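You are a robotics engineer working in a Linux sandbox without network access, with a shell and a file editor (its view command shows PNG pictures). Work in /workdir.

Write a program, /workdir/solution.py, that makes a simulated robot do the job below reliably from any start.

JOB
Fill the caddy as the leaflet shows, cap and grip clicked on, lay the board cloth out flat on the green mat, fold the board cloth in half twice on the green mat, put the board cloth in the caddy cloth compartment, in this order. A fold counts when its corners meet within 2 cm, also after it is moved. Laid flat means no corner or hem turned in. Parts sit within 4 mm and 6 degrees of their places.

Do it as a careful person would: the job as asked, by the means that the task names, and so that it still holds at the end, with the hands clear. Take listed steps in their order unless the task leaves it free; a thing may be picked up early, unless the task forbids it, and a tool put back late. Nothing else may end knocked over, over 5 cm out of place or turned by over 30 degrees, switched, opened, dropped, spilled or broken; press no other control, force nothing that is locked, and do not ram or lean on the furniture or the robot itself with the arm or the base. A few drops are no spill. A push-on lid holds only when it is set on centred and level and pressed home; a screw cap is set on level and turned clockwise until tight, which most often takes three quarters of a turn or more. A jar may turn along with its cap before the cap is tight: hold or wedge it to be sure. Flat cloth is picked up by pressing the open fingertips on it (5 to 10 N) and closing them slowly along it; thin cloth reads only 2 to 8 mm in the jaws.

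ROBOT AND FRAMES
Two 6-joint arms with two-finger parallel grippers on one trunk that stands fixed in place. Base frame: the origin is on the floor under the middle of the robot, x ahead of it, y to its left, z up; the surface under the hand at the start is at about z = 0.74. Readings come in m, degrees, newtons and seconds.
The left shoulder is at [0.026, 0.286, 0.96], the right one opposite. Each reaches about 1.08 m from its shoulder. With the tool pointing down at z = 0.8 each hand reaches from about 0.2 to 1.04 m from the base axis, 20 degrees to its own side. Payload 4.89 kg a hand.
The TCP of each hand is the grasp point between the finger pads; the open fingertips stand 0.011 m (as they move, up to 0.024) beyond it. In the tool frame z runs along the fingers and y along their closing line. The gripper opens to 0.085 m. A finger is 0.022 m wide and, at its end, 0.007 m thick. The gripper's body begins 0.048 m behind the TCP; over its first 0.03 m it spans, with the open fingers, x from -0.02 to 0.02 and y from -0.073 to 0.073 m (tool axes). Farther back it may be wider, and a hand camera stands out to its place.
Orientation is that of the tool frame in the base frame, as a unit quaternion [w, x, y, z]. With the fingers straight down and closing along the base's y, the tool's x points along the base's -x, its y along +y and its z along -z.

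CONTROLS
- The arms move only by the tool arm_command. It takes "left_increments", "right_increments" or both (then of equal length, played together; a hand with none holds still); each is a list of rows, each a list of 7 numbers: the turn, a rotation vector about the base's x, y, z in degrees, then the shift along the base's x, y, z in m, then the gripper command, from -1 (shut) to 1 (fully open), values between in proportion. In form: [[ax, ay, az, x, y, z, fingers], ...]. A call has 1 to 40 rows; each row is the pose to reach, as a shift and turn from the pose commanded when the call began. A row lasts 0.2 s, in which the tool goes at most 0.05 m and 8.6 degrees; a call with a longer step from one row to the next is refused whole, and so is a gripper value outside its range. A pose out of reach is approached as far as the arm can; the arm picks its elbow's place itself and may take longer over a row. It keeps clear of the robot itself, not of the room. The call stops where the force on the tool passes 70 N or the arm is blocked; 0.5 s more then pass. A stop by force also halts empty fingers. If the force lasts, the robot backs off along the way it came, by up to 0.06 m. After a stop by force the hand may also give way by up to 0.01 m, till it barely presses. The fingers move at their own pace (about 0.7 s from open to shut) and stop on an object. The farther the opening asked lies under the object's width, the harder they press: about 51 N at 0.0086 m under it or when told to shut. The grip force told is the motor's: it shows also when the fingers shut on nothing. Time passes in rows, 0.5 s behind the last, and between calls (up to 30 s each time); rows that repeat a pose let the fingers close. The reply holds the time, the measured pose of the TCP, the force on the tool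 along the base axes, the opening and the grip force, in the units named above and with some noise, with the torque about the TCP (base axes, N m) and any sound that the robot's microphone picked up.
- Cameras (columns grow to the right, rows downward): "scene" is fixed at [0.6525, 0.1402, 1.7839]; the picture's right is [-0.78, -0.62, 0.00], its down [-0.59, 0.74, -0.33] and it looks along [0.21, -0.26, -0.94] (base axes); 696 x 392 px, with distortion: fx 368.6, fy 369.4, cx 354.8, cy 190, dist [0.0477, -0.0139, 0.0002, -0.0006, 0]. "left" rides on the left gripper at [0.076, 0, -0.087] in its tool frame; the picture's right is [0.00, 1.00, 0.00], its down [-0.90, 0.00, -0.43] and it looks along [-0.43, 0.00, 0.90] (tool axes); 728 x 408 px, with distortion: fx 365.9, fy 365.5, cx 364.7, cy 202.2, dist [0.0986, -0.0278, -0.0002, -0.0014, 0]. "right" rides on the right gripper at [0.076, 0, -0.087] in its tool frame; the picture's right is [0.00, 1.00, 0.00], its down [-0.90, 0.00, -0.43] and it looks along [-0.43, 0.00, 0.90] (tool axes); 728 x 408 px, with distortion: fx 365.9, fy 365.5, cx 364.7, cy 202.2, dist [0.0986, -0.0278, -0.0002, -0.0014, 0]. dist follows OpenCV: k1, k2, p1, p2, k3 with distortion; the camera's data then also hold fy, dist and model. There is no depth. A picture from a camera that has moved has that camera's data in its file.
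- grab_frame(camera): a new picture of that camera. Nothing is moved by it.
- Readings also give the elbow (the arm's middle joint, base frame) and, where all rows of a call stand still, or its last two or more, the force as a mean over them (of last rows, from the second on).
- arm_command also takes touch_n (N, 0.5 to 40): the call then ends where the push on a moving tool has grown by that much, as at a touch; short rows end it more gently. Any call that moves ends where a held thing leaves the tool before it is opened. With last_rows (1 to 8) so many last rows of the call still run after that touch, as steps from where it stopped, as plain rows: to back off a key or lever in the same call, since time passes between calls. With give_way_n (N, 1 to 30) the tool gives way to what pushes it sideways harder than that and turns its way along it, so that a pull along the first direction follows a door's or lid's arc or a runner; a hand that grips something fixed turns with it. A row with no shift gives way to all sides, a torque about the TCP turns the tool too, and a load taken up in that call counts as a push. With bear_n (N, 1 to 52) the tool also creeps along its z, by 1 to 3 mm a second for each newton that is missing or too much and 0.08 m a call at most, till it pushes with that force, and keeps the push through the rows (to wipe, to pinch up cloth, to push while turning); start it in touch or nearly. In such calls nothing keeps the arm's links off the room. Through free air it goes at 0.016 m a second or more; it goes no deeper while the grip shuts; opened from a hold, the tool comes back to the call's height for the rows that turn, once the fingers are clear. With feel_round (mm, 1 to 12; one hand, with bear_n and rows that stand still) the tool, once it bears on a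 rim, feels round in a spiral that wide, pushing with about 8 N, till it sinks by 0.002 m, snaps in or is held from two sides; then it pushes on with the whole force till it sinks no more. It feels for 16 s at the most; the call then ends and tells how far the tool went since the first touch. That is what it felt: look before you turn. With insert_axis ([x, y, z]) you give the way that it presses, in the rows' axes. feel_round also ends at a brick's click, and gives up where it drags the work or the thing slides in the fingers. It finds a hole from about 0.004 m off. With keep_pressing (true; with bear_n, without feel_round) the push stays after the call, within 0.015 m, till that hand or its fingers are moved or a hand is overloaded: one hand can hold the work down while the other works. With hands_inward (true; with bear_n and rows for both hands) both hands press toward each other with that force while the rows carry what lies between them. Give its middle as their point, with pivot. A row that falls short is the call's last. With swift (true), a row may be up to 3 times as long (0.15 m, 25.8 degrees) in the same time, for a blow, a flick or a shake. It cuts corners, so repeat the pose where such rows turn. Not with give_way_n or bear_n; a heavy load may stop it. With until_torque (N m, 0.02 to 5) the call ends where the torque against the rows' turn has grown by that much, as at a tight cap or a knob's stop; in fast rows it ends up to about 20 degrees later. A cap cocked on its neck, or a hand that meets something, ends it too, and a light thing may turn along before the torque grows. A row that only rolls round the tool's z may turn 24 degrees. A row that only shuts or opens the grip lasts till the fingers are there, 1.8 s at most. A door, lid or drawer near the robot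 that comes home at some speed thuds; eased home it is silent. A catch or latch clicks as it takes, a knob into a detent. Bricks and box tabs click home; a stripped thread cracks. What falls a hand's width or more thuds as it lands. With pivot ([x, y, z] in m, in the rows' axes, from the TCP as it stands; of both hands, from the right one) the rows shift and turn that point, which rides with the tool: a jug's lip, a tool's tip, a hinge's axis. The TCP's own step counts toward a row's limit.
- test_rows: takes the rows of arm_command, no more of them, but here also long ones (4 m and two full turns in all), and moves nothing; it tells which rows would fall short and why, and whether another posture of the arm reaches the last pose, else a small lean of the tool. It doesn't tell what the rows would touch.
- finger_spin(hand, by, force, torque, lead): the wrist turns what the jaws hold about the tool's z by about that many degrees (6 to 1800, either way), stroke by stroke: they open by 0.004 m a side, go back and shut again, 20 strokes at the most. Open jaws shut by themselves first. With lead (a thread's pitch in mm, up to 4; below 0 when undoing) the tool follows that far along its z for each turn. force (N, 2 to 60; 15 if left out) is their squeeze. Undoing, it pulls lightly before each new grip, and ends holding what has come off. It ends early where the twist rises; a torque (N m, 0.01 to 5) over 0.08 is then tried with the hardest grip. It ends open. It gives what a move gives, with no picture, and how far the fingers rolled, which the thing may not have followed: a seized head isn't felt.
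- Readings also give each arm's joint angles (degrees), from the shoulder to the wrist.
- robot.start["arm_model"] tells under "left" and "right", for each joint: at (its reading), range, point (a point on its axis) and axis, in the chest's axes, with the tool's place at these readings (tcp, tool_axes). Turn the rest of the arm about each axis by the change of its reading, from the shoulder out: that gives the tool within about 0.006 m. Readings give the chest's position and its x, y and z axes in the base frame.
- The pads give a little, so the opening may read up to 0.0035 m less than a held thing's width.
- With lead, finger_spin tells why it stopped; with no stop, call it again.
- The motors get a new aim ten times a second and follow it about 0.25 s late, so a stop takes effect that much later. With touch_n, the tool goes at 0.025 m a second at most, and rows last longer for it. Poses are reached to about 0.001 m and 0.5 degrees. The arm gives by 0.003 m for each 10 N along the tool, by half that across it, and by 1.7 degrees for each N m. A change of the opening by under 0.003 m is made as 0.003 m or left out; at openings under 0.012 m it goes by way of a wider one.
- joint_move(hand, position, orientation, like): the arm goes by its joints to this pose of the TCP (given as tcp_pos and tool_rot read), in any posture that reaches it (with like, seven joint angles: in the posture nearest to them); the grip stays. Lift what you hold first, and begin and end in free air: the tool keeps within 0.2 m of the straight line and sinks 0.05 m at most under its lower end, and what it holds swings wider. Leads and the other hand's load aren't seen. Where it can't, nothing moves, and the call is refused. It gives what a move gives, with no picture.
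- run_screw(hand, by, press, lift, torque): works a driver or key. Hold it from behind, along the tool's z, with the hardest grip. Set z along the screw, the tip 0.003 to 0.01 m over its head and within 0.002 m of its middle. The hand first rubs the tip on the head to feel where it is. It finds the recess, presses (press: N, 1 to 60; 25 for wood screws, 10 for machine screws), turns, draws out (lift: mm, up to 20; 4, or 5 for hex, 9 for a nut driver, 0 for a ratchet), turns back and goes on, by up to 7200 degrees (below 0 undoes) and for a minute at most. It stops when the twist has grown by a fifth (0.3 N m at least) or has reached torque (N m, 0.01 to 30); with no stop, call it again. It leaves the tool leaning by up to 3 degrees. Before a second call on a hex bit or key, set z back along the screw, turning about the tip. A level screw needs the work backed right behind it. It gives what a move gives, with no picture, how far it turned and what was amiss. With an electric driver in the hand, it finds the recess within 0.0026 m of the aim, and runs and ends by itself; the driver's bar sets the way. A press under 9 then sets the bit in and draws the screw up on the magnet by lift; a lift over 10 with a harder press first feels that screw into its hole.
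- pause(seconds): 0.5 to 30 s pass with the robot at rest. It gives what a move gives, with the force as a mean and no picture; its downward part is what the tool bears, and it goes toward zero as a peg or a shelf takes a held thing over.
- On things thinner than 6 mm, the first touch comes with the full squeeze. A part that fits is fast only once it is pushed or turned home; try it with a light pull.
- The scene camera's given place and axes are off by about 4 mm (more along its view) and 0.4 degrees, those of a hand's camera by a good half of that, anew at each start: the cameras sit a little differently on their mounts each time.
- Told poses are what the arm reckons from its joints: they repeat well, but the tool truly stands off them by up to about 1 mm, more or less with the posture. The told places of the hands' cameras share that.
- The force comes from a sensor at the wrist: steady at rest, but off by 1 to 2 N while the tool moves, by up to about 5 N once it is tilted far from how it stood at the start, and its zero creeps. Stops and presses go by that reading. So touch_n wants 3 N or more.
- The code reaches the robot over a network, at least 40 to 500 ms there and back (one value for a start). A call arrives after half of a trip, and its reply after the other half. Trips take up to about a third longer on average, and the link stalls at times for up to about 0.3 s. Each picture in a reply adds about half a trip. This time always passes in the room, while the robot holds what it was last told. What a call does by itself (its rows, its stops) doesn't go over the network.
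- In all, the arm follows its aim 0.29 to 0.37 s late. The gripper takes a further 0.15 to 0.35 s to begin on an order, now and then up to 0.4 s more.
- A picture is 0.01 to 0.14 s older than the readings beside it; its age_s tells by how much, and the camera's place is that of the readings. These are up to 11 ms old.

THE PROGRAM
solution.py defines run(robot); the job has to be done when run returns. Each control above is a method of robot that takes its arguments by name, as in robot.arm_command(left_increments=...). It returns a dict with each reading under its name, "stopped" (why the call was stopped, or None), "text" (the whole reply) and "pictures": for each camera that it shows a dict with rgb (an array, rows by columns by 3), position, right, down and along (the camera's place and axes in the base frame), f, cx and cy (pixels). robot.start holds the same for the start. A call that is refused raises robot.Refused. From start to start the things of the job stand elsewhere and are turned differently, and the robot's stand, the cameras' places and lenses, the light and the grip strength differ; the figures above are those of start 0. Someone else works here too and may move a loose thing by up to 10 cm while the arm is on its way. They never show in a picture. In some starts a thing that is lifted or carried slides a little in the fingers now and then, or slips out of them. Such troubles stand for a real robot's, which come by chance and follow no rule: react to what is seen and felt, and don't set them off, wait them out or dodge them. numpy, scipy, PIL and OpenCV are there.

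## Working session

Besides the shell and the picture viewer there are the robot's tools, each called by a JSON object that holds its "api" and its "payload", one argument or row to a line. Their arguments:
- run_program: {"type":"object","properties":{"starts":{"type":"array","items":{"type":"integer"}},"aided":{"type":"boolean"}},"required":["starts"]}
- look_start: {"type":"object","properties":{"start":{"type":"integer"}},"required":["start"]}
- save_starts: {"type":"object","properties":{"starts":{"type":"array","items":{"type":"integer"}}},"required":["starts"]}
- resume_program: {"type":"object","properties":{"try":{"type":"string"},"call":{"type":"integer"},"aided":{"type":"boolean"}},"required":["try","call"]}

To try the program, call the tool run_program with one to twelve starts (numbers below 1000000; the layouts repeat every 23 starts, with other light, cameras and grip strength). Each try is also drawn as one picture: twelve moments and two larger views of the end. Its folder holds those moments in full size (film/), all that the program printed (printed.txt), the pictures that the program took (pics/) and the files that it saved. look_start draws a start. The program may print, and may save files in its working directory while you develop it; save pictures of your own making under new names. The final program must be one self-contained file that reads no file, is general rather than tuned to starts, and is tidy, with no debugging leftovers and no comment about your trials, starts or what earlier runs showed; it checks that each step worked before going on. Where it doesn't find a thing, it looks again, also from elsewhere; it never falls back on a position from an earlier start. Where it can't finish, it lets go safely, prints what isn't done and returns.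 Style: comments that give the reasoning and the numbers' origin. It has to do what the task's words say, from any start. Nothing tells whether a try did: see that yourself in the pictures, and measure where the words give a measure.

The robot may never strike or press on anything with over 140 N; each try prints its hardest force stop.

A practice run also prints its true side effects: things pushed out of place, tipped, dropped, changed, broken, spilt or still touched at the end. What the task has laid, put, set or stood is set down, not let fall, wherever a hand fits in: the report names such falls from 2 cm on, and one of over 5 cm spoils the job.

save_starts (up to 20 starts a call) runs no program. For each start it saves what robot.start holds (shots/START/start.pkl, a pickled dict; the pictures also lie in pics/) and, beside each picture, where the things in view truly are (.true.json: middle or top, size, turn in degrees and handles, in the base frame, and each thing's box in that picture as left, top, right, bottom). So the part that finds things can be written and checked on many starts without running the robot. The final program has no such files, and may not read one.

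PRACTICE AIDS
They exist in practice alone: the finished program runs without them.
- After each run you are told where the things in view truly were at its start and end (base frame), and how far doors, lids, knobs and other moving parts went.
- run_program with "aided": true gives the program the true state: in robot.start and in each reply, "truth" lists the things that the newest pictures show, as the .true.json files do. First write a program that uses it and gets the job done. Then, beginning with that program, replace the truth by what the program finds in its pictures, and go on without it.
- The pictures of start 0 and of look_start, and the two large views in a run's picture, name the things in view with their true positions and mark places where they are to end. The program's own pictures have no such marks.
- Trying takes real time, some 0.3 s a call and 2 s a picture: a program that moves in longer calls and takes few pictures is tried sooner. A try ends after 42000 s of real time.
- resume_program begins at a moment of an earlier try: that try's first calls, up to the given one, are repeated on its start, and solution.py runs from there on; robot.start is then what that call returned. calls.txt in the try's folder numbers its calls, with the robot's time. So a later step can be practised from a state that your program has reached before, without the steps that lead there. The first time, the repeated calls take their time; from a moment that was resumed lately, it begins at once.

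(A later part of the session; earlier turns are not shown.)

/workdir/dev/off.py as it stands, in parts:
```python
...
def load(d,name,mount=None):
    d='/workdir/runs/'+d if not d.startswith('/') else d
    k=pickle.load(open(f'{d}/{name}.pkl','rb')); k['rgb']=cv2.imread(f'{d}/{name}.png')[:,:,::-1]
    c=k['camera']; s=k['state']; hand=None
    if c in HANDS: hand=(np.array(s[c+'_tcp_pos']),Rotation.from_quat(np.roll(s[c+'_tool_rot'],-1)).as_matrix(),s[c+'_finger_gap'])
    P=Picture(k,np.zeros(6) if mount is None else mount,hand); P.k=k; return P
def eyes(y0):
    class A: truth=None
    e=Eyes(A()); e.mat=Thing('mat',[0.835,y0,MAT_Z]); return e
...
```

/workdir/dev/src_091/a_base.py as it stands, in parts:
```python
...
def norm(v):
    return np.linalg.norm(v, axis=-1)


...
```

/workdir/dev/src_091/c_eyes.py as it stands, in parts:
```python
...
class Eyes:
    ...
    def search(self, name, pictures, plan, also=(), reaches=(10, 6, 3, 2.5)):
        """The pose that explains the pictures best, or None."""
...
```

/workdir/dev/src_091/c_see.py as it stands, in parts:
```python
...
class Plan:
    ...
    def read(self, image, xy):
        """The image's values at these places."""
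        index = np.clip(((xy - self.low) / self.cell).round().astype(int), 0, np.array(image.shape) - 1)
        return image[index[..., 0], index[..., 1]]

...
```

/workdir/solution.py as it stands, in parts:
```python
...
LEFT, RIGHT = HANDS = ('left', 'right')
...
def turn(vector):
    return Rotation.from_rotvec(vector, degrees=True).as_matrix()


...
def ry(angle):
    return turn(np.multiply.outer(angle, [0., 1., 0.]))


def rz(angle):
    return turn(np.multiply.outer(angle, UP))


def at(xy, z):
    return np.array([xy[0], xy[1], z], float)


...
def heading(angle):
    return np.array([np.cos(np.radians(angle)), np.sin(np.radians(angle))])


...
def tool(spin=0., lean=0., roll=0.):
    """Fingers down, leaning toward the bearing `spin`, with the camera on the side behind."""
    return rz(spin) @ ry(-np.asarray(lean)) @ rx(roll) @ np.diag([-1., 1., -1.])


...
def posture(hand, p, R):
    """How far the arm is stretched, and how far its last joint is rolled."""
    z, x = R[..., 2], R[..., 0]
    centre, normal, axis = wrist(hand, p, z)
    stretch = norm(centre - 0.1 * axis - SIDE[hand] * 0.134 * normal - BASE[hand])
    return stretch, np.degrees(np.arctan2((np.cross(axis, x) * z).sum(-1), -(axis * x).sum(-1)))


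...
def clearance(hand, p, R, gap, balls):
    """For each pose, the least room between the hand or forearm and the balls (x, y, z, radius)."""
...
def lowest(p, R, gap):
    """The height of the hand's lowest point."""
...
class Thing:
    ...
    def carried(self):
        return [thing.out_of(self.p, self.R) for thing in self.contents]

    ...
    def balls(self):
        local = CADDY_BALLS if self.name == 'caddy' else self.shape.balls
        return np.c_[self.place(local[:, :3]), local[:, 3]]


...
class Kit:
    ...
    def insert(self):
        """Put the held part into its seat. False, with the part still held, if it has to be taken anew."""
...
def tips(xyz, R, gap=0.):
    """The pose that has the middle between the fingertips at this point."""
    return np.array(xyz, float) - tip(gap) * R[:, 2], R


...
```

View /workdir/dev/a.png

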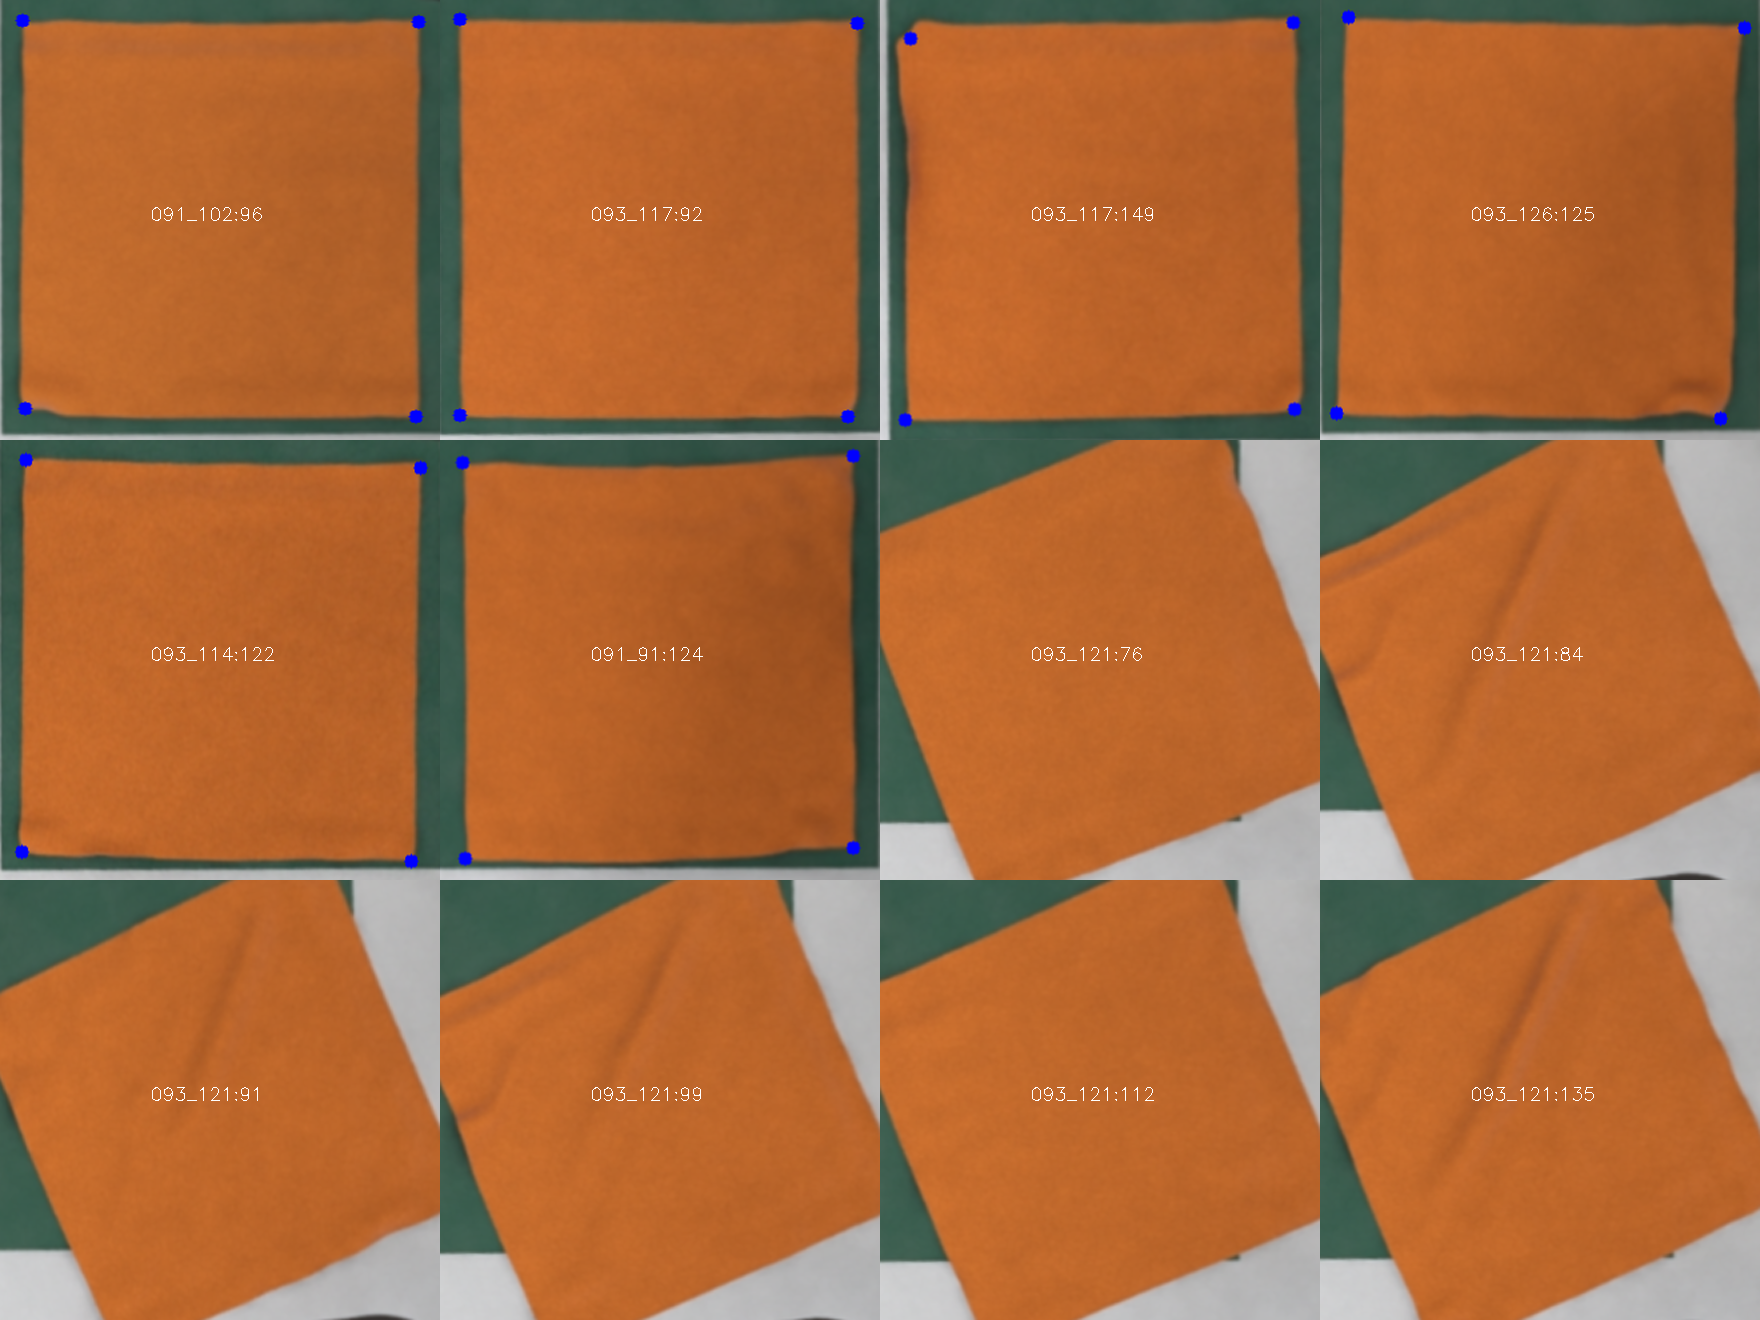

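```bash
cd /workdir; cat > dev/x.py <<'EOF'
import sys,glob,re,ast,numpy as np,pickle
from scipy.spatial.transform import Rotation as Ro
for d in sorted(glob.glob('/workdir/runs/093_start*')):
    L=open(d+'/log.txt').read().split('\n'); n=0
    for i,l in enumerate(L):
        if l.startswith('TRUE drawn') and n<2:
            n+=1; s=pickle.load(open(d+'/'+L[i-1].split()[1]+'.pkl','rb'))['state']; C=np.array(ast.literal_eval(re.search(r'\[\[.*\]\]',l)[0])); o=[]
            for h in ('left','right'):
                R=Ro.from_quat(np.roll(s[h+'_tool_rot'],-1)).as_matrix(); t=np.array(s[h+'_tcp_pos'])+0.0245*R[:,2]+0.011*R[:,0]
                k=np.linalg.norm(C-t,axis=1).argmin(); o+=[h[0],'lean %d'%np.degrees(np.arccos(-R[2,2])),'z %.4f'%t[2],((C[k]-t)[:2]*1000).round().astype(int),s.get(h+'_mean force',s[h+'_force'])]
            print(d[-3:],*o)
EOF
python3 dev/x.py; grep -n -A6 "^DRAW" runs/093_start121/log.txt | head -12 | cut -c1-250; grep -n bear_n runs/093_start121/calls.txt | head -3 | cut -c1-200
```

```text
108 l lean 29 z 0.7406 [ 9 20] [-3.81, -0.16, 4.51] r lean 29 z 0.7431 [  8 -18] [-2.84, -0.25, 4.27]
108 l lean 29 z 0.7413 [ 9 15] [-3.6, -0.54, 4.15] r lean 29 z 0.7430 [  6 -18] [-2.76, -0.62, 3.8]
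109 l lean 29 z 0.7411 [ 2 24] [-3.46, 1.6, 5.39] r lean 29 z 0.7429 [  8 -20] [-4.35, 2.28, 4.75]
109 l lean 30 z 0.7418 [ 4 19] [-3.95, 1.43, 4.18] r lean 29 z 0.7429 [  8 -19] [-4.12, 2.32, 4.54]
111 l lean 29 z 0.7425 [ 8 20] [-1.76, 0.89, 3.6] r lean 29 z 0.7423 [  3 -16] [-4.45, 0.32, 5.07]
111 l lean 30 z 0.7426 [ 4 15] [-0.94, 1.31, 4.53] r lean 30 z 0.7424 [  5 -17] [-4.4, 0.65, 4.67]
112 l lean 29 z 0.7426 [ 5 19] [-0.51, 0.14, 4.37] r lean 29 z 0.7425 [  0 -19] [-3.02, 0.31, 4.84]
112 l lean 29 z 0.7428 [ 7 16] [-1.81, -0.17, 4.07] r lean 29 z 0.7426 [  8 -20] [-2.99, 0.34, 4.45]
113 l lean 29 z 0.7430 [ 4 14] [-3.34, 0.39, 4.51] r lean 29 z 0.7438 [  7 -17] [-3.52, 0.69, 4.46]
114 l lean 29 z 0.7428 [ 3 19] [-2.98, -1.2, 4.68] r lean 29 z 0.7425 [  6 -19] [-4.06, 0.36, 4.76]
114 l lean 29 z 0.7430 [ 5 17] [-2.27, -1.66, 3.96] r lean 30 z 0.7424 [  2 -19] [-3.23, 0.62, 3.89]
117 l lean 29 z 0.7426 [ 9 16] [-2.73, 0.55, 4.01] r lean 29 z 0.7436 [  6 -20] [-4.35, 0.06, 4.82]
117 l lean 30 z 0.7428 [-7  8] [-2.62, 0.48, 4.6] r lean 30 z 0.7430 [  3 -19] [-3.63, 0.94, 4.03]
118 l lean 29 z 0.7426 [ 8 19] [-3.78, -0.69, 3.94] r lean 35 z 0.7433 [  6 -21] [-5.78, 0.54, 4.3]
118 l lean 30 z 0.7427 [ 9 17] [-3.59, -1.16, 3.82] r lean 36 z 0.7432 [  6 -20] [-5.44, -0.01, 3.93]
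121 l lean 29 z 0.7416 [-99  -1] [-0.38, 0.05, 3.87] r lean 29 z 0.7420 [  7 -18] [-3.18, 0.42, 4.22]
121 l lean 29 z 0.7414 [-122  -15] [-0.84, -0.19, 4.13] r lean 30 z 0.7422 [  7 -18] [-3.22, -0.02, 4.05]
126 l lean 29 z 0.7430 [ 5 18] [-3.32, -0.11, 4.34] r lean 29 z 0.7422 [  7 -19] [-3.05, -1.08, 4.84]
126 l lean 29 z 0.7427 [ 9 14] [-2.49, -0.82, 3.87] r lean 29 z 0.7412 [  0 -24] [-3.65, -2.03, 4.49]
128 l lean 30 z 0.7439 [ 9 22] [-4.09, -0.42, 4.07] r lean 29 z 0.7431 [  6 -19] [-2.09, 1.75, 5.06]
128 l lean 30 z 0.7441 [10 21] [-3.83, 0.14, 3.96] r lean 29 z 0.7428 [  4 -16] [-1.02, 1.32, 3.71]
300:DRAW
301-  pic v074_scene 676.0000
302-TRUE drawn 676 [[0.69, -0.144, 0.741], [0.583, 0.13, 0.742], [0.856, 0.237, 0.743], [0.961, -0.04, 0.743]] open 1.0000 top 0.7520 pairs [290, 293, 294, 296, 414, 416]
303-  pic v075_scene 678.8000
304-TRUE ironed 679 [[0.689, -0.144, 0.741], [0.583, 0.13, 0.742], [0.857, 0.237, 0.743], [0.963, -0.039, 0.742]] open 1.0000 top 0.7500 pairs [293, 294, 294, 296, 416, 416]
305-  pic v076_left 689.5000
306-TRUE look 690 [[0.689, -0.144, 0.741], [0.583, 0.13, 0.742], [0.857, 0.237, 0.743], [0.963, -0.039, 0.743]] open 1.0000 top 0.7520 pairs [293, 294, 294, 296, 416, 416]
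--
325:DRAW
326-  pic v082_scene 762.3000
327-TRUE drawn 762 [[0.962, -0.041, 0.743], [0.832, 0.225, 0.746], [0.568, 0.118, 0.744], [0.692, -0.149, 0.755]] open 0.9800 top 0.7550 pairs [285, 291, 295, 296, 399, 425]
328-  pic v083_scene 765.1000
```

```bash
cd /workdir; cat > dev/x.py <<'EOF'
import sys,glob,re,ast,numpy as np,pickle
for d in sorted(glob.glob('/workdir/runs/093_start*')):
    L=open(d+'/log.txt').read().split('\n'); o=[]
    for i,l in enumerate(L):
        for tag in ('hanging','turned','bared'):
            if l.startswith('TRUE '+tag):
                j=max(k for k in range(i) if L[k].startswith('  pic')); s=pickle.load(open(d+'/'+L[j].split()[1]+'.pkl','rb'))['state']
                o.append('%s%d:%.1f/%.1f'%(tag[0],s['time'],*[s.get(h+'_mean force',s[h+'_force'])[2] for h in ('left','right')]))
    print(d[-3:],*o[::max(1,len(o)//7)])
EOF
python3 dev/x.py; grep -n "bear_n" src/d_kit.py; sed -n 1,110p src/c_see.py
```

```text
108 h509:-0.6/1.6 h567:-0.1/1.8 h618:-0.4/1.1 h698:-0.4/1.4 b794:0.1/-0.3 b801:0.3/-0.5 t850:-0.0/1.6 h986:-0.4/0.3 h1042:-0.2/0.7 h1097:-0.2/0.5 b1196:0.3/-0.3 b1203:0.5/0.0 t1248:0.2/1.3
109 h479:0.5/-0.7 b620:1.3/-0.6 b632:1.0/-0.5 t693:1.7/-0.5 h1082:1.0/-1.2 b1181:0.8/-0.4 h1423:0.5/-0.5 h1523:0.2/-1.1
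111 h486:0.7/-1.3 h546:1.4/-1.4 b644:0.0/-0.3 b651:0.0/-0.5 b658:0.6/-0.4 t704:1.1/-1.2 h1048:1.4/-1.7 h1141:1.4/-1.7 b1245:0.4/-1.1 b1252:0.6/-1.1 b1259:0.6/-0.7 t1309:0.6/-1.7
112 h491:-0.1/-0.2 h544:-0.7/-0.1 h595:-0.3/0.1 h651:-0.9/0.1 h773:-0.8/0.4 b870:-0.7/0.6 b876:-0.5/0.5 t924:-1.1/-0.0 h1230:-0.2/0.1 h1324:-0.3/0.1 h1469:0.1/0.1 h1523:-0.3/0.1
113 h437:0.8/-0.8 h489:0.8/-0.1 b583:0.5/-0.1 b589:0.4/0.1 t638:0.7/-0.4 h1025:0.2/-0.2 h1300:0.3/-0.0 h1353:0.6/-0.4 h1404:0.6/0.2
114 h496:0.1/-0.0 h552:0.3/0.2 h598:-0.0/0.1 b695:-0.1/-0.5 b702:-0.3/-0.6 t743:0.1/0.4 h1143:-0.5/0.1 h1196:-0.4/-0.1 h1297:-0.8/0.2 b1393:-0.9/-0.5 b1400:-0.6/-0.2 t1451:-0.5/0.4
117 h388:-0.9/-0.9 h486:-0.8/-0.8 h582:-0.9/-0.5 h676:-1.0/-0.7 b775:-0.5/1.1 h1200:-0.5/-0.4 h1303:-0.7/-0.6 h1396:-1.0/-0.5 b1538:-0.5/0.6 t1589:-1.1/-1.1
118 h385:-0.2/-0.1 b529:-0.3/0.6 b542:-0.1/0.5 h838:0.0/-0.6 h940:-0.2/-0.1 b1153:-0.5/-0.2 t1213:-0.1/-0.4 h1389:-0.1/-0.3 b1486:-0.5/-0.7
121 h528:1.3/0.7 h581:1.3/0.6 h634:1.5/0.5 h720:1.1/0.6 h804:1.2/0.9 h893:1.2/0.7 h1064:1.4/0.6 h1114:1.4/0.5 h1203:1.1/0.6 h1287:1.3/0.4 h1383:1.4/0.4
122
126 h430:-1.0/-0.5 h485:-1.1/-0.7 b575:-0.4/-0.4 b582:-0.3/-0.4 t630:-0.6/-0.6 h931:-0.8/-1.2 h990:-0.3/-1.0 h1212:-0.7/-0.8 h1269:-1.0/-1.1 h1317:-0.8/-1.0 b1408:-0.4/-0.1 b1414:0.1/-0.4 t1463:-0.9/-0.5
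128 h430:-0.4/0.2 h480:-0.8/0.8 b573:-0.1/0.8 b579:0.0/0.6 b585:0.1/0.5 b591:-0.1/0.8 h835:-0.9/0.9 h882:-0.6/0.7 b974:-0.6/0.8 t1023:-0.2/0.9 h1328:-1.2/0.8
286:                arms.send({RIGHT: [arms.pose(RIGHT)] * 6}, bear_n=force, insert_axis=DOWN)
359:                arms.send({RIGHT: [arms.pose(RIGHT)] * 3}, bear_n=8, feel_round=width, insert_axis=DOWN)
# ---------------------------------------------------------------- pictures

def looks(colour, rgb):
    """Which pixels have this colour. They are scaled so that the bare table reads 1, 1, 1.

    On that scale the grip reads 1.1, 0.87, 0.24, the cloth 0.88, 0.46, 0.21, the bottle
    0.28, 0.69, 0.68, the mat 0.29, 0.46, 0.39, the caddy 0.72, 0.75, 0.8 and the pad 0.3.
    """
    total = rgb.sum(-1) + 0.05
    r, g, b = (rgb[..., k] / total for k in range(3))
    return {
        'yellow': lambda: (g - b > 0.15) & (g > 0.66 * r) & (r > g),
        'orange': lambda: (r - g > 0.12) & (g - b > 0.03) & (g < 0.68 * r),
        'red': lambda: (r - g > 0.2) & (g - b < 0.06),
        'green': lambda: (g - b > 0.13) & (g - r > 0.15),
        'blue': lambda: b - np.maximum(r, g) > 0.12,
        'teal': lambda: (b - r > 0.145) & (g - r > 0.13) & (b - g < 0.08),
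        'mat': lambda: (g - r > 0.07) & (b - r < 0.16) & (g - b > 0.02) & (g - b < 0.15),
        'black': lambda: (total < 1.55) & (abs(g - r) < 0.06) & (abs(b - g) < 0.06),
        'ink': lambda: total < 1.9,
        'grey': lambda: (total > 1.2) & (b - r > 0.018) & (b - r < 0.08) & (abs(2 * g - r - b) < 0.04),
    }[colour]()


def tint(colour, rgb):
    """How much of the colour there is: 0 for any grey, about 1 for the thing that has it."""
    r, g, b = np.moveaxis(rgb, -1, 0) / (rgb.sum(-1) + 0.05)
    return {'yellow': (np.minimum(r, g) - b) / 0.23, 'teal': (np.minimum(g, b) - r) / 0.2,
            'red': (r - np.maximum(g, b)) / 0.45, 'green': (g - np.maximum(r, b)) / 0.2,
            'blue': (b - np.maximum(r, g)) / 0.35, 'mat': (g - r) / 0.16}[colour]


def border(colour, inside, outside):
    """Whether a step from one colour to the next can be the border of a thing of that colour."""
    if colour == 'mark':    # a hole or a dot, in the caddy's plain top
        return (inside.min(-1) < 0.8 * outside.min(-1)) & (outside.min(-1) > 0.7 * outside.max(-1))
    if colour == 'black':   # also against the mat, and against the caddy's shaded walls
        return (looks('ink', inside) & (inside.min(-1) > 0.7 * inside.max(-1))
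                & ((outside.sum(-1) > 1.3 * inside.sum(-1)) | looks('mat', outside)))
    # Glossy sides, seen at a glance, keep only a third of their colour.
    return (tint(colour, inside) > 0.27) & (tint(colour, outside) < 0.55 * tint(colour, inside))


class Picture:
    """A camera's picture. `mount` is that camera's error: three shifts, three turns."""

    def __init__(self, data, mount, hand=None):
        self.data, self.mount = data, mount
        self.axes = np.stack([data['right'], data['down'], data['along']], 1)
        rgb = cv2.GaussianBlur(data['rgb'].astype(np.float32), (0, 0), 0.7)
        plain = rgb[rgb.min(2) > 0.7 * rgb.max(2)]
        level = plain.sum(1)
        low, high = np.percentile(level, [65, 92])
        self.rgb = rgb / np.median(plain[(level >= low) & (level <= high)], 0)
        self.size = np.array(rgb.shape[1::-1])
        self.free = np.ones(rgb.shape[:2], np.uint8)    # not covered by the hand's own fingers
        if hand:
            p, R, gap = hand
            for side in (-1, 1):
                pad = grid([-0.012, 0.012], [gap / 2 - 0.001, gap / 2 + 0.009], [tip(gap) + 0.001, -0.02])
                link = np.vstack([grid([-0.013, 0.013], [gap / 2 - 0.001, gap / 2 + 0.019], [tip(gap) - 0.022]),
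                                  grid([-0.021, 0.021], [gap / 2 - 0.008, gap / 2 + 0.02], [tip(gap) - 0.04]),
                                  grid([-0.021, 0.021], [gap / 2 - 0.02, 0.075], [-0.06])])
                for points in (pad, link):
                    self.cover(self.free, p + points * [1, side, 1] @ R.T)

    @property
    def eye(self):
        return self.data['position'] + self.axes @ self.mount[:3]

    def rays(self, X, nudge=0):
        """Points in the camera's own frame."""
        mount = self.mount + nudge
        return ((X - self.data['position']) @ self.axes - mount[:3]) @ turn(mount[3:])

    def project(self, X, nudge=0):
        d = self.rays(np.asarray(X, float), nudge)
        x, y = (d[..., k] / np.maximum(d[..., 2], 1e-3) for k in (0, 1))
        k1, k2, p1, p2, _ = self.data['dist']
        r2 = np.minimum(x * x + y * y, 2.)    # the lens's formula turns back outside the picture
        k = 1 + r2 * (k1 + r2 * k2)
        u = x * k + 2 * p1 * x * y + p2 * (r2 + 2 * np.minimum(x * x, 2))
        v = y * k + 2 * p2 * x * y + p1 * (r2 + 2 * np.minimum(y * y, 2))
        return np.stack([self.data['f'] * u + self.data['cx'],
                         self.data['fy'] * v + self.data['cy']], -1).clip(-3000, 3000)

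    def cover(self, mask, X):
        cv2.fillConvexPoly(mask, cv2.convexHull(self.project(X).round().astype(np.int32)), 0)

    def sample(self, uv, image=None):
        uv = uv.astype(np.float32)
        return cv2.remap(self.rgb if image is None else image, uv[..., 0], uv[..., 1], cv2.INTER_LINEAR)

    def outline(self, thing, points, colour, reach, free):
        """Points of a convex piece's outline, their normals, and how far off the picture has them."""
        d = self.rays(thing.place(points))
        if d[:, 2].min() < 0.02:
            return None
        flat = self.data['f'] * d[:, :2] / d[:, 2:]
        a = cv2.convexHull(flat.astype(np.float32), returnPoints=False)[:, 0]
        b = np.roll(a, -1)
        ends = np.cumsum(norm(flat[b] - flat[a]))
        along = np.arange(0.5, ends[-1], 3.)
        k = np.searchsorted(ends, along)
        share = 1 - (ends[k] - along) / norm(flat[b] - flat[a])[k]
        local = points[a[k]] + share[:, None] * (points[b[k]] - points[a[k]])
        normal = unit(flat[b] - flat[a])[k] @ [[0, -1], [1, 0]]
        uv = self.project(thing.place(local))
        shown = self.sample(uv[:, None] + normal[:, None] * [[-3], [3]], free).min(1) > 0
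        clear = local[:, 2] >= max(thing.sunk, thing.shape.foot if thing.shape and thing.R[2, 2] > 0.99 else -1)
```

```bash
cd /workdir; sed -n 1,135p src/c_eyes.py; grep -n "class Plan" -A45 src/c_see.py
```

```text
# ---------------------------------------------------------------- finding things

PARK = {LEFT: (np.array([0.55, 0.55, 1.02]), tool()), RIGHT: (np.array([0.55, -0.45, 1.02]), tool())}
TABLE_EDGE = 0.585
FOUND = 0.6     # true outlines match to 0.75 or more, wrong ones to 0.5 at the most


def sight(hand, target, spin, distance):
    """The pose whose camera looks at the target from as nearly above as the arm can reach."""
    away = unit((target - BASE[hand]) * [1, 1, 0])
    for slant in range(0, 51, 5):
        swing = turn(slant * np.cross(away, UP))
        R = swing @ tool(spin, -20)     # the target shows above the fingers
        p = target + distance * swing @ UP - R @ CAMERA
        if in_reach(hand, p, R):
            break
    return p, R


def caddy_guesses(pictures, plan):
    """Its grey gives the caddy within 2 cm; the pattern of holes and dots does the rest."""
    grey = plan.votes(pictures, 'grey', TABLE + CADDY_TOP)
    smooth = plan.blur(grey, 0.002)
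    marks = np.array([mark.mean(0)[:2] for mark in CADDY_MARKS])
    between = np.vstack([marks[:8] + [0.018, 0], marks[:4] + [0, 0.016],
                         ring(0.026, 0, *BOTTLE_HOLE[:2], count=8)[:, :2]])
    shifts = np.arange(-0.024, 0.025, 0.003)
    for patch in plan.patches(grey > 0.5, 0.02, 0.025)[:2]:
        middle, along = rectangle(patch)
        for yaw in (along - 90, along + 90):
            poses = grid(shifts, shifts, np.arange(-9, 10, 1.5)) + [*middle, yaw]
            turned = rz(poses[:, 2])[:, :2, :2].transpose(0, 2, 1)
            score = (plan.read(smooth, poses[:, None, :2] + between @ turned).mean(1)
                     - plan.read(smooth, poses[:, None, :2] + marks @ turned).mean(1))
            for pose in poses[np.argsort(-score)[[0, 5, 20]]]:
                yield Thing('caddy', at(pose, TABLE + 0.001), rz(pose[2]))  # partly on the 2 mm mat


def box_guesses(name, pictures, plan):
    shape = SHAPES[name]
    mask = np.uint8(plan.votes(pictures, shape.colour, TABLE + shape.height) > 0.5)
    mask = cv2.morphologyEx(mask, cv2.MORPH_OPEN, plan.disc(0.012))   # no thin dark walls and shadows
    for patch in plan.patches(mask, 0.3 * shape.width * shape.length, 0.012)[:5]:
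        middle, along = rectangle(patch)
        yield Thing(name, at(middle, TABLE), rz(along))


def round_guesses(name, pictures, plan):
    """Rough poses for a round part, standing or lying, from where the pictures have its colour."""
    shape = SHAPES[name]
    radius, half = shape.width / 2, shape.outline[:, 2].max() / 2
    # Pictures from different sides agree on the colour only where the part stands.
    votes = np.mean([plan.votes(pictures, shape.colour, TABLE + z) for z in shape.plain], 0)
    for xy in plan.peaks(plan.blur(votes, 0.6 * radius) - plan.blur(votes, 2 * radius), 6, 0.008):
        yield (Thing(name, at(xy, TABLE + RACK_FLOOR), sunk=RACK_TOP - 0.003) if name in PENS
               else Thing(name, at(xy, TABLE)))
    # Lying, it has its colour at both ends, whatever is printed between them, and not around.
    votes = plan.votes(pictures, shape.colour, TABLE + radius)
    cells, yaws = np.arange(-26, 27) * plan.cell, np.arange(0, 180, 5)
    scores = []
    for yaw in yaws:
        along, aside = abs(grid(cells, cells) @ rz(yaw)[:2, :2]).T.reshape(2, len(cells), -1)
        beyond = np.maximum(along - half, aside - radius)
        ends, around = (beyond < 0) & (along > half - 0.03), (beyond > 0) & (beyond < 0.008)
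        scores.append(cv2.filter2D(votes, -1, ends / ends.sum() - around / around.sum()))
    for xy in plan.peaks(np.max(scores, 0), 4, 0.015):
        R = rz(yaws[plan.read(np.argmax(scores, 0), xy)]) @ ry(90)
        yield Thing(name, at(xy, TABLE + radius) - R[:, 2] * half, R)


def right_way_round(part, pictures):
    """A fallen part's outline fits either way round; a detail at one end tells which."""
    length = part.shape.outline[:, 2].max()
    other = fit(part.posed(part.place([0, 0, length]), part.R @ rx(180)), pictures, LYING, reaches=(12, 8, 5, 3))

    def evidence(thing, picture):
        def colours(z, by=0):
            return picture.sample(picture.project(thing.place(ring(0.003, z, count=8)) + by)[None])

        if part.name in PENS:
            return max(colours(PEN_BAND + z, 0.007 * UP).min() for z in (-0.003, 0, 0.003))
        # Seen end on, the cap's mouth is darker than its top, and the bottle's foot than its neck.
        facing = max(unit(thing.p - picture.eye) @ thing.R[:, 2], 0)
        return facing * ({'cap': 0.4, 'bottle': 0.7}[part.name] - colours(-0.3 * facing * part.shape.width).mean())

    dbg('  round', [[round(float(evidence(t, p)), 2) for p in pictures] for t in (part, other)])  #DBG
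    return max(part, other, key=lambda thing: sum(evidence(thing, picture) for picture in pictures))


class Eyes:
    """Keeps track of where things are. The kit is seen with the right hand's camera."""

    def __init__(self, arms):
        self.arms = arms
        self.mounts = {camera: np.zeros(6) for camera in (*HANDS, 'scene')}
        self.things = {}    # the caddy and the loose parts
        self.load = None    # what the right hand holds, in the tool's frame
        self.fixed = np.empty((0, 4))   # balls for the pens' rack and the leaflet
        self.mat = self.dots = None

    def snap(self, camera):
        arms = self.arms
        hand = (*arms.pose(camera), arms.opening(camera)) if camera in HANDS else None
        return Picture(arms.picture(camera), self.mounts[camera], hand)

    def look(self, hand, target, spin, distance):
        self.arms.travel(hand, sight(hand, target, spin, distance))
        return self.snap(hand)

    def around(self, hand, target, distance, spins=(-70, 0, 70), aside=0.):
        """Pictures of a spot from several sides, beginning with the side that is nearest."""
        if posture(hand, *self.arms.pose(hand))[1] * posture(hand, *sight(hand, target, spins[-1], distance))[1] > 0:
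            spins = spins[::-1]
        return [self.look(hand, target + at(aside * heading(spin), 0), spin, distance) for spin in spins]

    def everything(self, *skip):
        things = list(self.things.values())
        if 'caddy' in self.things:
            things += self.things['caddy'].carried()
        return [thing for thing in things if thing.name not in skip]

    def obstacles(self, *skip):
        return np.vstack([self.fixed, *(thing.balls() for thing in self.everything(*skip))])

    def fit(self, thing, pictures, freedom=STANDING, **options):
        others = list(self.things.values()) if thing.name == 'caddy' else self.everything()
        if self.load and len(pictures) == 1:
            others.append(self.load.out_of(*self.arms.pose(RIGHT)))
        return fit(thing, pictures, freedom, others, **options)

    def on_mat(self, p, margin):
        return (abs((p - self.mat.p) @ self.mat.R)[..., :2] < MAT_HALF + margin).all(-1)

    # ---- searching

188:class Plan:
189-    """A grid over the table, on which pictures are laid as seen from straight above."""
190-
191-    def __init__(self, low, high, cell):
192-        self.low, self.cell = np.array(low[:2], float), cell
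193-        xs, ys = (np.arange(low[k], high[k], cell) for k in (0, 1))
194-        self.xy = grid(xs, ys).reshape(len(xs), len(ys), 2)
195-
196-    def where(self, picture, z):
197-        return picture.project(np.dstack([self.xy, np.full(self.xy.shape[:2], z)]))
198-
199-    def votes(self, pictures, colour, z):
200-        """For each cell, the share of the pictures that has the colour at this height."""
201-        yes, shown = 0, 0
202-        for picture in pictures:
203-            uv = self.where(picture, z)
204-            free = picture.sample(uv, picture.free) > 0
205-            yes, shown = yes + (looks(colour, picture.sample(uv)) & free), shown + 1. * free
206-        return (yes / np.maximum(shown, 1)).astype(np.float32)
207-
208-    def read(self, image, xy):
209-        """The image's values at these places."""
210-        index = np.clip(((xy - self.low) / self.cell).round().astype(int), 0, np.array(image.shape) - 1)
211-        return image[index[..., 0], index[..., 1]]
212-
213-    def blur(self, image, width):
214-        return cv2.GaussianBlur(np.float32(image), (0, 0), width / self.cell)
215-
216-    def disc(self, radius):
217-        size = 2 * round(radius / self.cell) + 1
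218-        return cv2.getStructuringElement(cv2.MORPH_ELLIPSE, (size, size))
219-
220-    def peaks(self, score, count, apart):
221-        top = (score == cv2.dilate(score, self.disc(apart))) & (score > 0.3 * score.max()) & (score > 0)
222-        return self.xy[top][np.argsort(-score[top])[:count]]
223-
224-    def patches(self, mask, least, bridge):
225-        """The cells of each patch of at least that area, the largest first. Gaps are bridged."""
226-        mask = cv2.morphologyEx(np.uint8(mask), cv2.MORPH_CLOSE, self.disc(bridge / 2))
227-        _, labels, stats, _ = cv2.connectedComponentsWithStats(mask)
228-        areas = stats[1:, cv2.CC_STAT_AREA] * self.cell ** 2
229-        return [self.xy[labels == k + 1] for k in np.argsort(-areas) if areas[k] >= least]
230-
231-
232-def rectangle(xy):
233-    """The middle of the smallest rectangle round these points, and its long side's bearing."""
```

```bash
cd /workdir; ls runs/093_start108/*.pkl | grep -v v[0-9]; cat > dev/x.py <<'EOF'
import sys,pickle; sys.path.insert(0,'/workdir')
from solution import *
E=pickle.load(open('/workdir/runs/093_start108/eyes.pkl','rb'))
k,n,p,R,cs=[t for t in E['things'] if t[0]=='caddy'][0]
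for y0 in (0.008,0.058,0.108,0.208):
  cad=Thing('caddy',np.array([0.755,max(y0-0.4,-0.3),0.741]),rz(-90)); cad.contents=[Thing(a,b,c,sunk=d) for a,b,c,d in cs]
  B=np.vstack([t.balls() for t in [cad,*cad.carried()]])
  H={LEFT:(np.array([0,0.055,0]),tool(-90,-3)),RIGHT:(np.array([0,-0.055,0]),tool(90,25))}
  y=np.clip(cad.p[1]+0.42,y0-0.07,y0+0.07); print('y0',y0,y)
  phi=30
  for ahead,z,tilt,th in [(0.2, 0.92, 20, 0), (0.195, 0.885, 20, 0), (0.14, 0.85, 20, 12), (0.085, 0.817, 30, 32), (0.033, 0.777, 40, 68), (0, 0.76, 45, 90)]:
    S=rz(-phi)@turn(phi*np.array([heading(th)[0],0,heading(th)[1]]))@ry(-tilt); m=at(np.array([0.695,y])+ahead*heading(-phi),z); o=[]
    for h,(pl,R) in H.items():
        p,R=tips(m+S@pl,S@R); o+=[h[0],'str %.3f roll %d low %.3f clr %.3f'%(*posture(h,p,R),lowest(p,R,0),clearance(h,p[None],R[None],0,B)[0])]
    print('  ',*o)
EOF
python3 dev/x.py
```

```text
runs/093_start108/eyes.pkl
y0 0.008 0.07800000000000001
   l str 0.748 roll -106 low 0.939 clr 0.207 r str 0.572 roll 37 low 0.859 clr 0.077
   l str 0.736 roll -106 low 0.904 clr 0.191 r str 0.570 roll 37 low 0.824 clr 0.057
   l str 0.679 roll -99 low 0.869 clr 0.217 r str 0.547 roll 42 low 0.790 clr 0.043
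   l str 0.588 roll -93 low 0.832 clr 0.233 r str 0.525 roll 51 low 0.762 clr 0.037
   l str 0.505 roll -80 low 0.780 clr 0.248 r str 0.510 roll 68 low 0.757 clr 0.047
   l str 0.455 roll -75 low 0.755 clr 0.269 r str 0.500 roll 74 low 0.752 clr 0.073
y0 0.058 0.12
   l str 0.725 roll -109 low 0.939 clr 0.239 r str 0.589 roll 35 low 0.859 clr 0.101
   l str 0.714 roll -109 low 0.904 clr 0.226 r str 0.587 roll 35 low 0.824 clr 0.082
   l str 0.656 roll -102 low 0.869 clr 0.253 r str 0.566 roll 39 low 0.790 clr 0.065
   l str 0.565 roll -96 low 0.832 clr 0.269 r str 0.546 roll 48 low 0.762 clr 0.031
   l str 0.482 roll -84 low 0.780 clr 0.289 r str 0.533 roll 65 low 0.757 clr 0.041
   l str 0.434 roll -79 low 0.755 clr 0.310 r str 0.526 roll 72 low 0.752 clr 0.066
y0 0.108 0.12799999999999995
   l str 0.721 roll -109 low 0.939 clr 0.239 r str 0.592 roll 35 low 0.859 clr 0.101
   l str 0.710 roll -109 low 0.904 clr 0.226 r str 0.591 roll 35 low 0.824 clr 0.082
   l str 0.652 roll -103 low 0.869 clr 0.253 r str 0.570 roll 39 low 0.790 clr 0.064
   l str 0.560 roll -97 low 0.832 clr 0.269 r str 0.550 roll 48 low 0.762 clr 0.031
   l str 0.478 roll -84 low 0.780 clr 0.289 r str 0.538 roll 65 low 0.757 clr 0.040
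   l str 0.430 roll -79 low 0.755 clr 0.310 r str 0.531 roll 71 low 0.752 clr 0.065
y0 0.208 0.22799999999999995
   l str 0.675 roll -116 low 0.939 clr 0.239 r str 0.641 roll 30 low 0.859 clr 0.101
   l str 0.664 roll -116 low 0.904 clr 0.226 r str 0.641 roll 30 low 0.824 clr 0.082
   l str 0.605 roll -110 low 0.869 clr 0.253 r str 0.623 roll 34 low 0.790 clr 0.062
   l str 0.514 roll -105 low 0.832 clr 0.269 r str 0.609 roll 43 low 0.762 clr 0.024
   l str 0.435 roll -93 low 0.780 clr 0.289 r str 0.601 roll 60 low 0.757 clr 0.027
   l str 0.390 roll -88 low 0.755 clr 0.310 r str 0.600 roll 66 low 0.752 clr 0.052
```

```bash
cd /workdir; cat dev/stacks.py | head -40; grep -c "^VIEW" runs/08[56]_start*/log.txt | awk -F: '{s+=$2} END {print s}'; grep -h "^mat\|^VIEW" runs/093_start108/log.txt runs/086_start*/log.txt | head -6; nproc
```

```text
import sys,glob,re,ast,numpy as np,cv2
sys.path.insert(0,'/workdir/dev'); from back import *
tags=sys.argv[2].split(','); tiles=[]
for d in sorted(glob.glob('/workdir/runs/%s_start*'%sys.argv[1])):
    try: L=open(d+'/log.txt').read().split('\n')
    except FileNotFoundError: continue
    for l in L:
        m=re.match(r'  pic (v\d+_\w+)',l)
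        if m: cur=m[1]
        if l.startswith('  seen'): seen=l
        m=re.match(r'TRUE (\w+) (\d+) (\[\[.*\]\]) open',l)
        if m and m[1] in tags:
            C=np.array(ast.literal_eval(m[3])); P,k=load(d,cur)
            q=np.array(ast.literal_eval(re.search(r'quad (\[\[.*\]\])',seen)[1])); c=q.mean(0)
            plan=Plan(c-0.095,c+0.095,0.0005); z=C[:,2].min()+0.002
            im=np.clip(P.sample(plan.where(P,z))[::-1,::-1,::-1]*200,0,255).astype(np.uint8)[:380,:380].copy()
            for a in C: cv2.circle(im,(int(379-(a[1]-plan.low[1])/plan.cell),int(379-(a[0]-plan.low[0])/plan.cell)),2,(255,0,0),-1)
            d3=max(norm(a-b) for a in C for b in C); d2=max(norm((a-b)[:2]) for a in C for b in C)
            cv2.putText(im,'%s %s 2D %d 3D %d'%(d.split('/')[-1].replace('start',''),m[2],d2*1000,d3*1000),(40,300),0,0.55,(0,0,0),2)
            print(d[-11:],m[1],m[2],'2D %d 3D %d'%(d2*1000,d3*1000),re.sub(r'quad.*sides','',seen)); tiles.append(im)
n=int(sys.argv[3]) if len(sys.argv)>3 else 4
while len(tiles)%n: tiles.append(0*tiles[0])
cv2.imwrite('/workdir/dev/a.png',np.vstack([np.hstack(tiles[i:i+n]) for i in range(0,len(tiles),n)]))
60
mat [0.8343 0.1085 0.742 ] 0.1223 0.9940 [ 0.0025  0.0021  0.0047 -0.2162  0.1393 -0.092 ]
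VIEW 98 left 0.7420 [0.8506 0.1111]
VIEW 129 left 0.7420 [0.8519 0.1117]
mat [0.8346 0.1076 0.742 ] -0.0265 0.9978 [ 0.0025 -0.0025  0.0086 -0.089  -0.0462 -0.194 ]
VIEW 87 left 0.7420 [0.8586 0.0925]
mat [0.8346 0.2081 0.742 ] 0.3246 0.9149 [ 0.0014  0.0007 -0.0006 -0.1217  0.1858 -0.0603]
2
```

```bash
cd /workdir; cat dev/back.py; cat > dev/est.py <<'EOF'
import sys,glob,re,ast,numpy as np
np.set_printoptions(linewidth=200,suppress=True)
rows=[]
for run in sys.argv[1:]:
  for d in sorted(glob.glob('/workdir/runs/%s_start*'%run)):
    for l in open(d+'/log.txt'):
        if l.startswith('  seen'): q=np.array(ast.literal_eval(re.search(r'quad (\[\[.*\]\])',l)[1]))*1000
        m=re.match(r'TRUE (FOLD2) (\d+) (\[\[.*\]\]) open',l)
        if m: C=np.array(ast.literal_eval(m[3]))*1000
        m=re.match(r'TRUE look (\d+) (\[\[.*\]\]) open',l)
        if m: last=np.array(ast.literal_eval(m[2]))
        if l.startswith('FLAT'):
            c=last-last.mean(0); o=[int(np.argmax(c[:,0]*a+c[:,1]*b)) for a,b in ((1,1),(-1,1),(-1,-1),(1,-1))]
        if l.startswith('  corner'):
            top=np.array(re.search(r'\[(.*?)\]',l)[1].split(),float)*1000; out=np.array(ast.literal_eval(re.search(r'\[\[.*\]\]',l)[0]))*1000
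        m=re.match(r'FOLD2 \d+ est (\d+) \[(.*?)\] \[(.*?)\]',l)
        if m:
            sp=np.array(m[3].split(),int); D=C[o]; mx=D[:,:2].max(0)
            print(d[-12:].replace('start','')[-7:],'true',' '.join('%4d%4d|'%tuple(a) for a in (D[:,:2]-mx).round()),'z%2d'%(D[3,2]-743),'%3d'%max(np.linalg.norm(a-b) for a in D for b in D),'top',(top-[*out.max(0),743]).round().astype(int),'sp',sp,'Kx %d Ky %d %d'%(2*sp[0]+D[0,0]+D[3,0]-2*mx[0],2*sp[1]+D[0,1]+D[1,1]-2*mx[1],2*sp[1]+D[2,1]+D[3,1]-2*mx[1]))
EOF
python3 dev/est.py 091 093
```

```text
import sys,glob,re,pickle,cv2,numpy as np
sys.path.insert(0,'/workdir'); from solution import *
def load(d,name):
    k=pickle.load(open(f'{d}/{name}.pkl','rb')); k['rgb']=cv2.imread(f'{d}/{name}.png')[:,:,::-1]
    return Picture(k,np.zeros(6)),k
def lines(picture, xy, z):
    red = picture.sample(picture.project(np.dstack([xy, np.full(xy.shape[:2], z)])))
    return red
if __name__=='__main__':
  for d in sorted(glob.glob('/workdir/runs/07[34]_start*')):
    L=open(d+'/log.txt').read().split('\n'); cur=None
    for i,l in enumerate(L):
        m=re.match(r'  pic (v\d+_\w+)',l)
        if m: cur=m[1]
        if l.startswith('FOLD'): print(d[-10:],l,re.sub(r'quad.*sides','',[x for x in L[i-4:i] if x.startswith('  seen')][-1]),end='\n' if 'FOLD2' in l else ' ')
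        if l.startswith('TRUE back'):
            P,k=load(d,cur); p=np.array(k['state']['left_tcp_pos'])[:2]; out=np.array([1.,0])
            t=np.arange(-0.012,0.035,0.0005); s=np.arange(-0.012,0.0121,0.001)
            xy=p-t[:,None,None]*out+s[None,:,None]*np.array([0,1.])
            rgb=lines(P,xy,MAT_Z+0.002); on=looks('orange',rgb).mean(1)>0.5; e=on.argmax()
            red=cv2.blur(rgb[...,0],(3,1)); dark=1-red/cv2.morphologyEx(red,cv2.MORPH_CLOSE,np.ones((9,1),np.uint8)); dark[:e+4]=0
            print('edge %.1f strip %.1f contrast %.2f'%(1000*t[e],1000*(np.median(t[dark.argmax(0)])-t[e]),np.median(dark.max(0))),L[i+1][-9:])
091_100 true  -10  -3|    0  -1|    0   0|   -4  -2| z11  12 top [-7  1  5] sp [152 149] Kx 290 Ky 294 296
091_101 true   -7 -13|   -5   0|  -10  -4|    0  -9| z 2  13 top [  1 -10   1] sp [151 153] Kx 295 Ky 293 293
091_101 true  -32 -17|   -2 -11|    0  -5|   -9   0| z 1  34 top [-9  2  2] sp [158 144] Kx 275 Ky 260 283
091_102 true   -7  -9|  -12 -32|    0   0|   -7  -7| z23  36 top [-7 -3 16] sp [156 150] Kx 298 Ky 259 293
091_102 true  -48 -43|   -1  -8|    0  -8|  -18   0| z 1  59 top [-16   2   2] sp [159 144] Kx 252 Ky 237 280
091_104 true  -10  -2|   -2  -4|    0  -3|   -4   0| z 5  10 top [-5  3  3] sp [153 149] Kx 292 Ky 292 295
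091_105 true  -41-108|    0 -23|   -2 -14|  -18   0| z 2 110 top [-16   2   2] sp [162 149] Kx 265 Ky 167 284
091_105 true  -15  -1|   -1  -7|    0  -4|  -25   0| z 5  25 top [-27   0   3] sp [158 149] Kx 276 Ky 290 294
091_105 true   -9  -2|   -2  -6|    0   0|  -14  -2| z12  15 top [-16  -3   4] sp [156 151] Kx 289 Ky 294 300
/091_90 true  -12   0|   -3  -1|    0  -4|   -6  -5| z 8  13 top [-2  0 13] sp [153 151] Kx 288 Ky 301 293
/091_90 true  -16  -7|   -7   0|    0 -12|   -7  -5| z14  18 top [2 2 6] sp [157 154] Kx 291 Ky 301 291
/091_91 true   -8  -9|   -2  -7|    0   0|  -23   0| z 5  23 top [-24   2   3] sp [156 156] Kx 281 Ky 296 312
/091_91 true  -16 -15|   -2 -17|    0   0|  -24   0| z 0  27 top [-24   2   3] sp [157 155] Kx 274 Ky 278 310
/091_94 true   -8   0|   -1  -1|    0 -10|   -5  -5| z12  16 top [-6 -6  8] sp [153 155] Kx 293 Ky 309 295
/091_94 true  -10  -2|   -2  -4|    0   0|   -6   0| z 5  10 top [-8  1  3] sp [153 151] Kx 290 Ky 296 302
/091_95 true  -16  -4|    0  -7|    0   0|  -22  -1| z 5  23 top [-23   0   2] sp [156 151] Kx 274 Ky 291 301
/091_95 true  -11  -7|   -1 -11|    0   0|   -7  -5| z 6  13 top [-8  0  3] sp [153 153] Kx 288 Ky 288 301
/091_97 true  -35  -4|    0  -4|    0  -3|   -9   0| z13  35 top [-12   3   7] sp [157 149] Kx 270 Ky 290 295
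/091_98 true  -16   0|    0  -7|   -2  -5|   -5  -6| z 5  17 top [-7 -4  2] sp [155 149] Kx 289 Ky 291 287
/091_99 true  -12  -2|   -1   0|    0  -4|   -5  -4| z 8  12 top [-6 -5  6] sp [155 146] Kx 293 Ky 290 284
/091_99 true  -11  -3|   -1  -3|    0   0|   -5  -4| z 9  11 top [-6  3  5] sp [156 147] Kx 296 Ky 288 290
093_108 true  -24 -10|    0   0|   -1  -2|   -5  -2| z16  26 top [-6  3  8] sp [154 150] Kx 279 Ky 290 296
093_108 true  -10  -3|    0   0|   -1  -6|   -6  -2| z17  16 top [-5  2 18] sp [154 149] Kx 292 Ky 295 290
093_109 true  -10   0|   -2  -3|    0  -2|   -5   0| z 5  11 top [-6  2  4] sp [153 148] Kx 291 Ky 293 294
093_109 true  -10  -2|   -5  -3|    0  -3|   -7   0| z11  11 top [-8  4  5] sp [153 150] Kx 289 Ky 295 297
093_111 true  -17   0|   -1  -6|    0  -4|  -18   0| z 3  18 top [-19   4   2] sp [162 150] Kx 289 Ky 294 296
093_111 true  -12   0|   -3  -6|    0  -1|  -10  -4| z19  19 top [ 1 -2  4] sp [154 148] Kx 286 Ky 290 291
093_112 true  -17   0|    0  -4|   -1  -4|   -4  -1| z 6  17 top [-6  3  4] sp [155 150] Kx 289 Ky 296 295
093_113 true  -11  -2|   -2  -1|    0   0|   -7  -1| z 6  11 top [-9  1  3] sp [154 151] Kx 290 Ky 299 301
093_114 true   -8  -2|   -2  -1|    0   0|   -6  -2| z 5   8 top [-7  1  3] sp [154 149] Kx 294 Ky 295 296
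093_114 true   -8  -8|    0 -10|   -1   0|   -6  -6| z19  20 top [-6 -5 12] sp [156 149] Kx 298 Ky 280 292
093_117 true   -6  -5|    0  -4|   -9 -11|   -4   0| z16  18 top [-8  4  6] sp [154 151] Kx 298 Ky 293 291
093_117 true  -21  -4|    0   0|   -6  -6|   -6  -2| z29  25 top [-8 -2 17] sp [154 150] Kx 281 Ky 296 292
093_118 true   -9  -2|    0  -4|    0   0|   -6  -4| z 4   9 top [-8  1  2] sp [155 151] Kx 295 Ky 296 298
093_118 true  -10  -1|   -3   0|    0  -3|   -6  -2| z 4  10 top [-8  1  3] sp [155 150] Kx 294 Ky 299 295
093_118 true  -36   0|   -6 -15|    0 -16|  -22  -6| z17  39 top [-26  -8   7] sp [165 151] Kx 272 Ky 287 280
093_126 true   -9 -15|    0  -9|   -2   0|   -7  -6| z 6  16 top [-5 -6  5] sp [153 144] Kx 290 Ky 264 282
093_126 true   -8  -6|    0   0|  -19 -19|   -3  -2| z21  31 top [-6  4 11] sp [152 148] Kx 293 Ky 290 275
093_128 true  -32 -20|    0 -10|   -3   0|   -6  -3| z10  35 top [-6  0  4] sp [153 149] Kx 268 Ky 268 295
```

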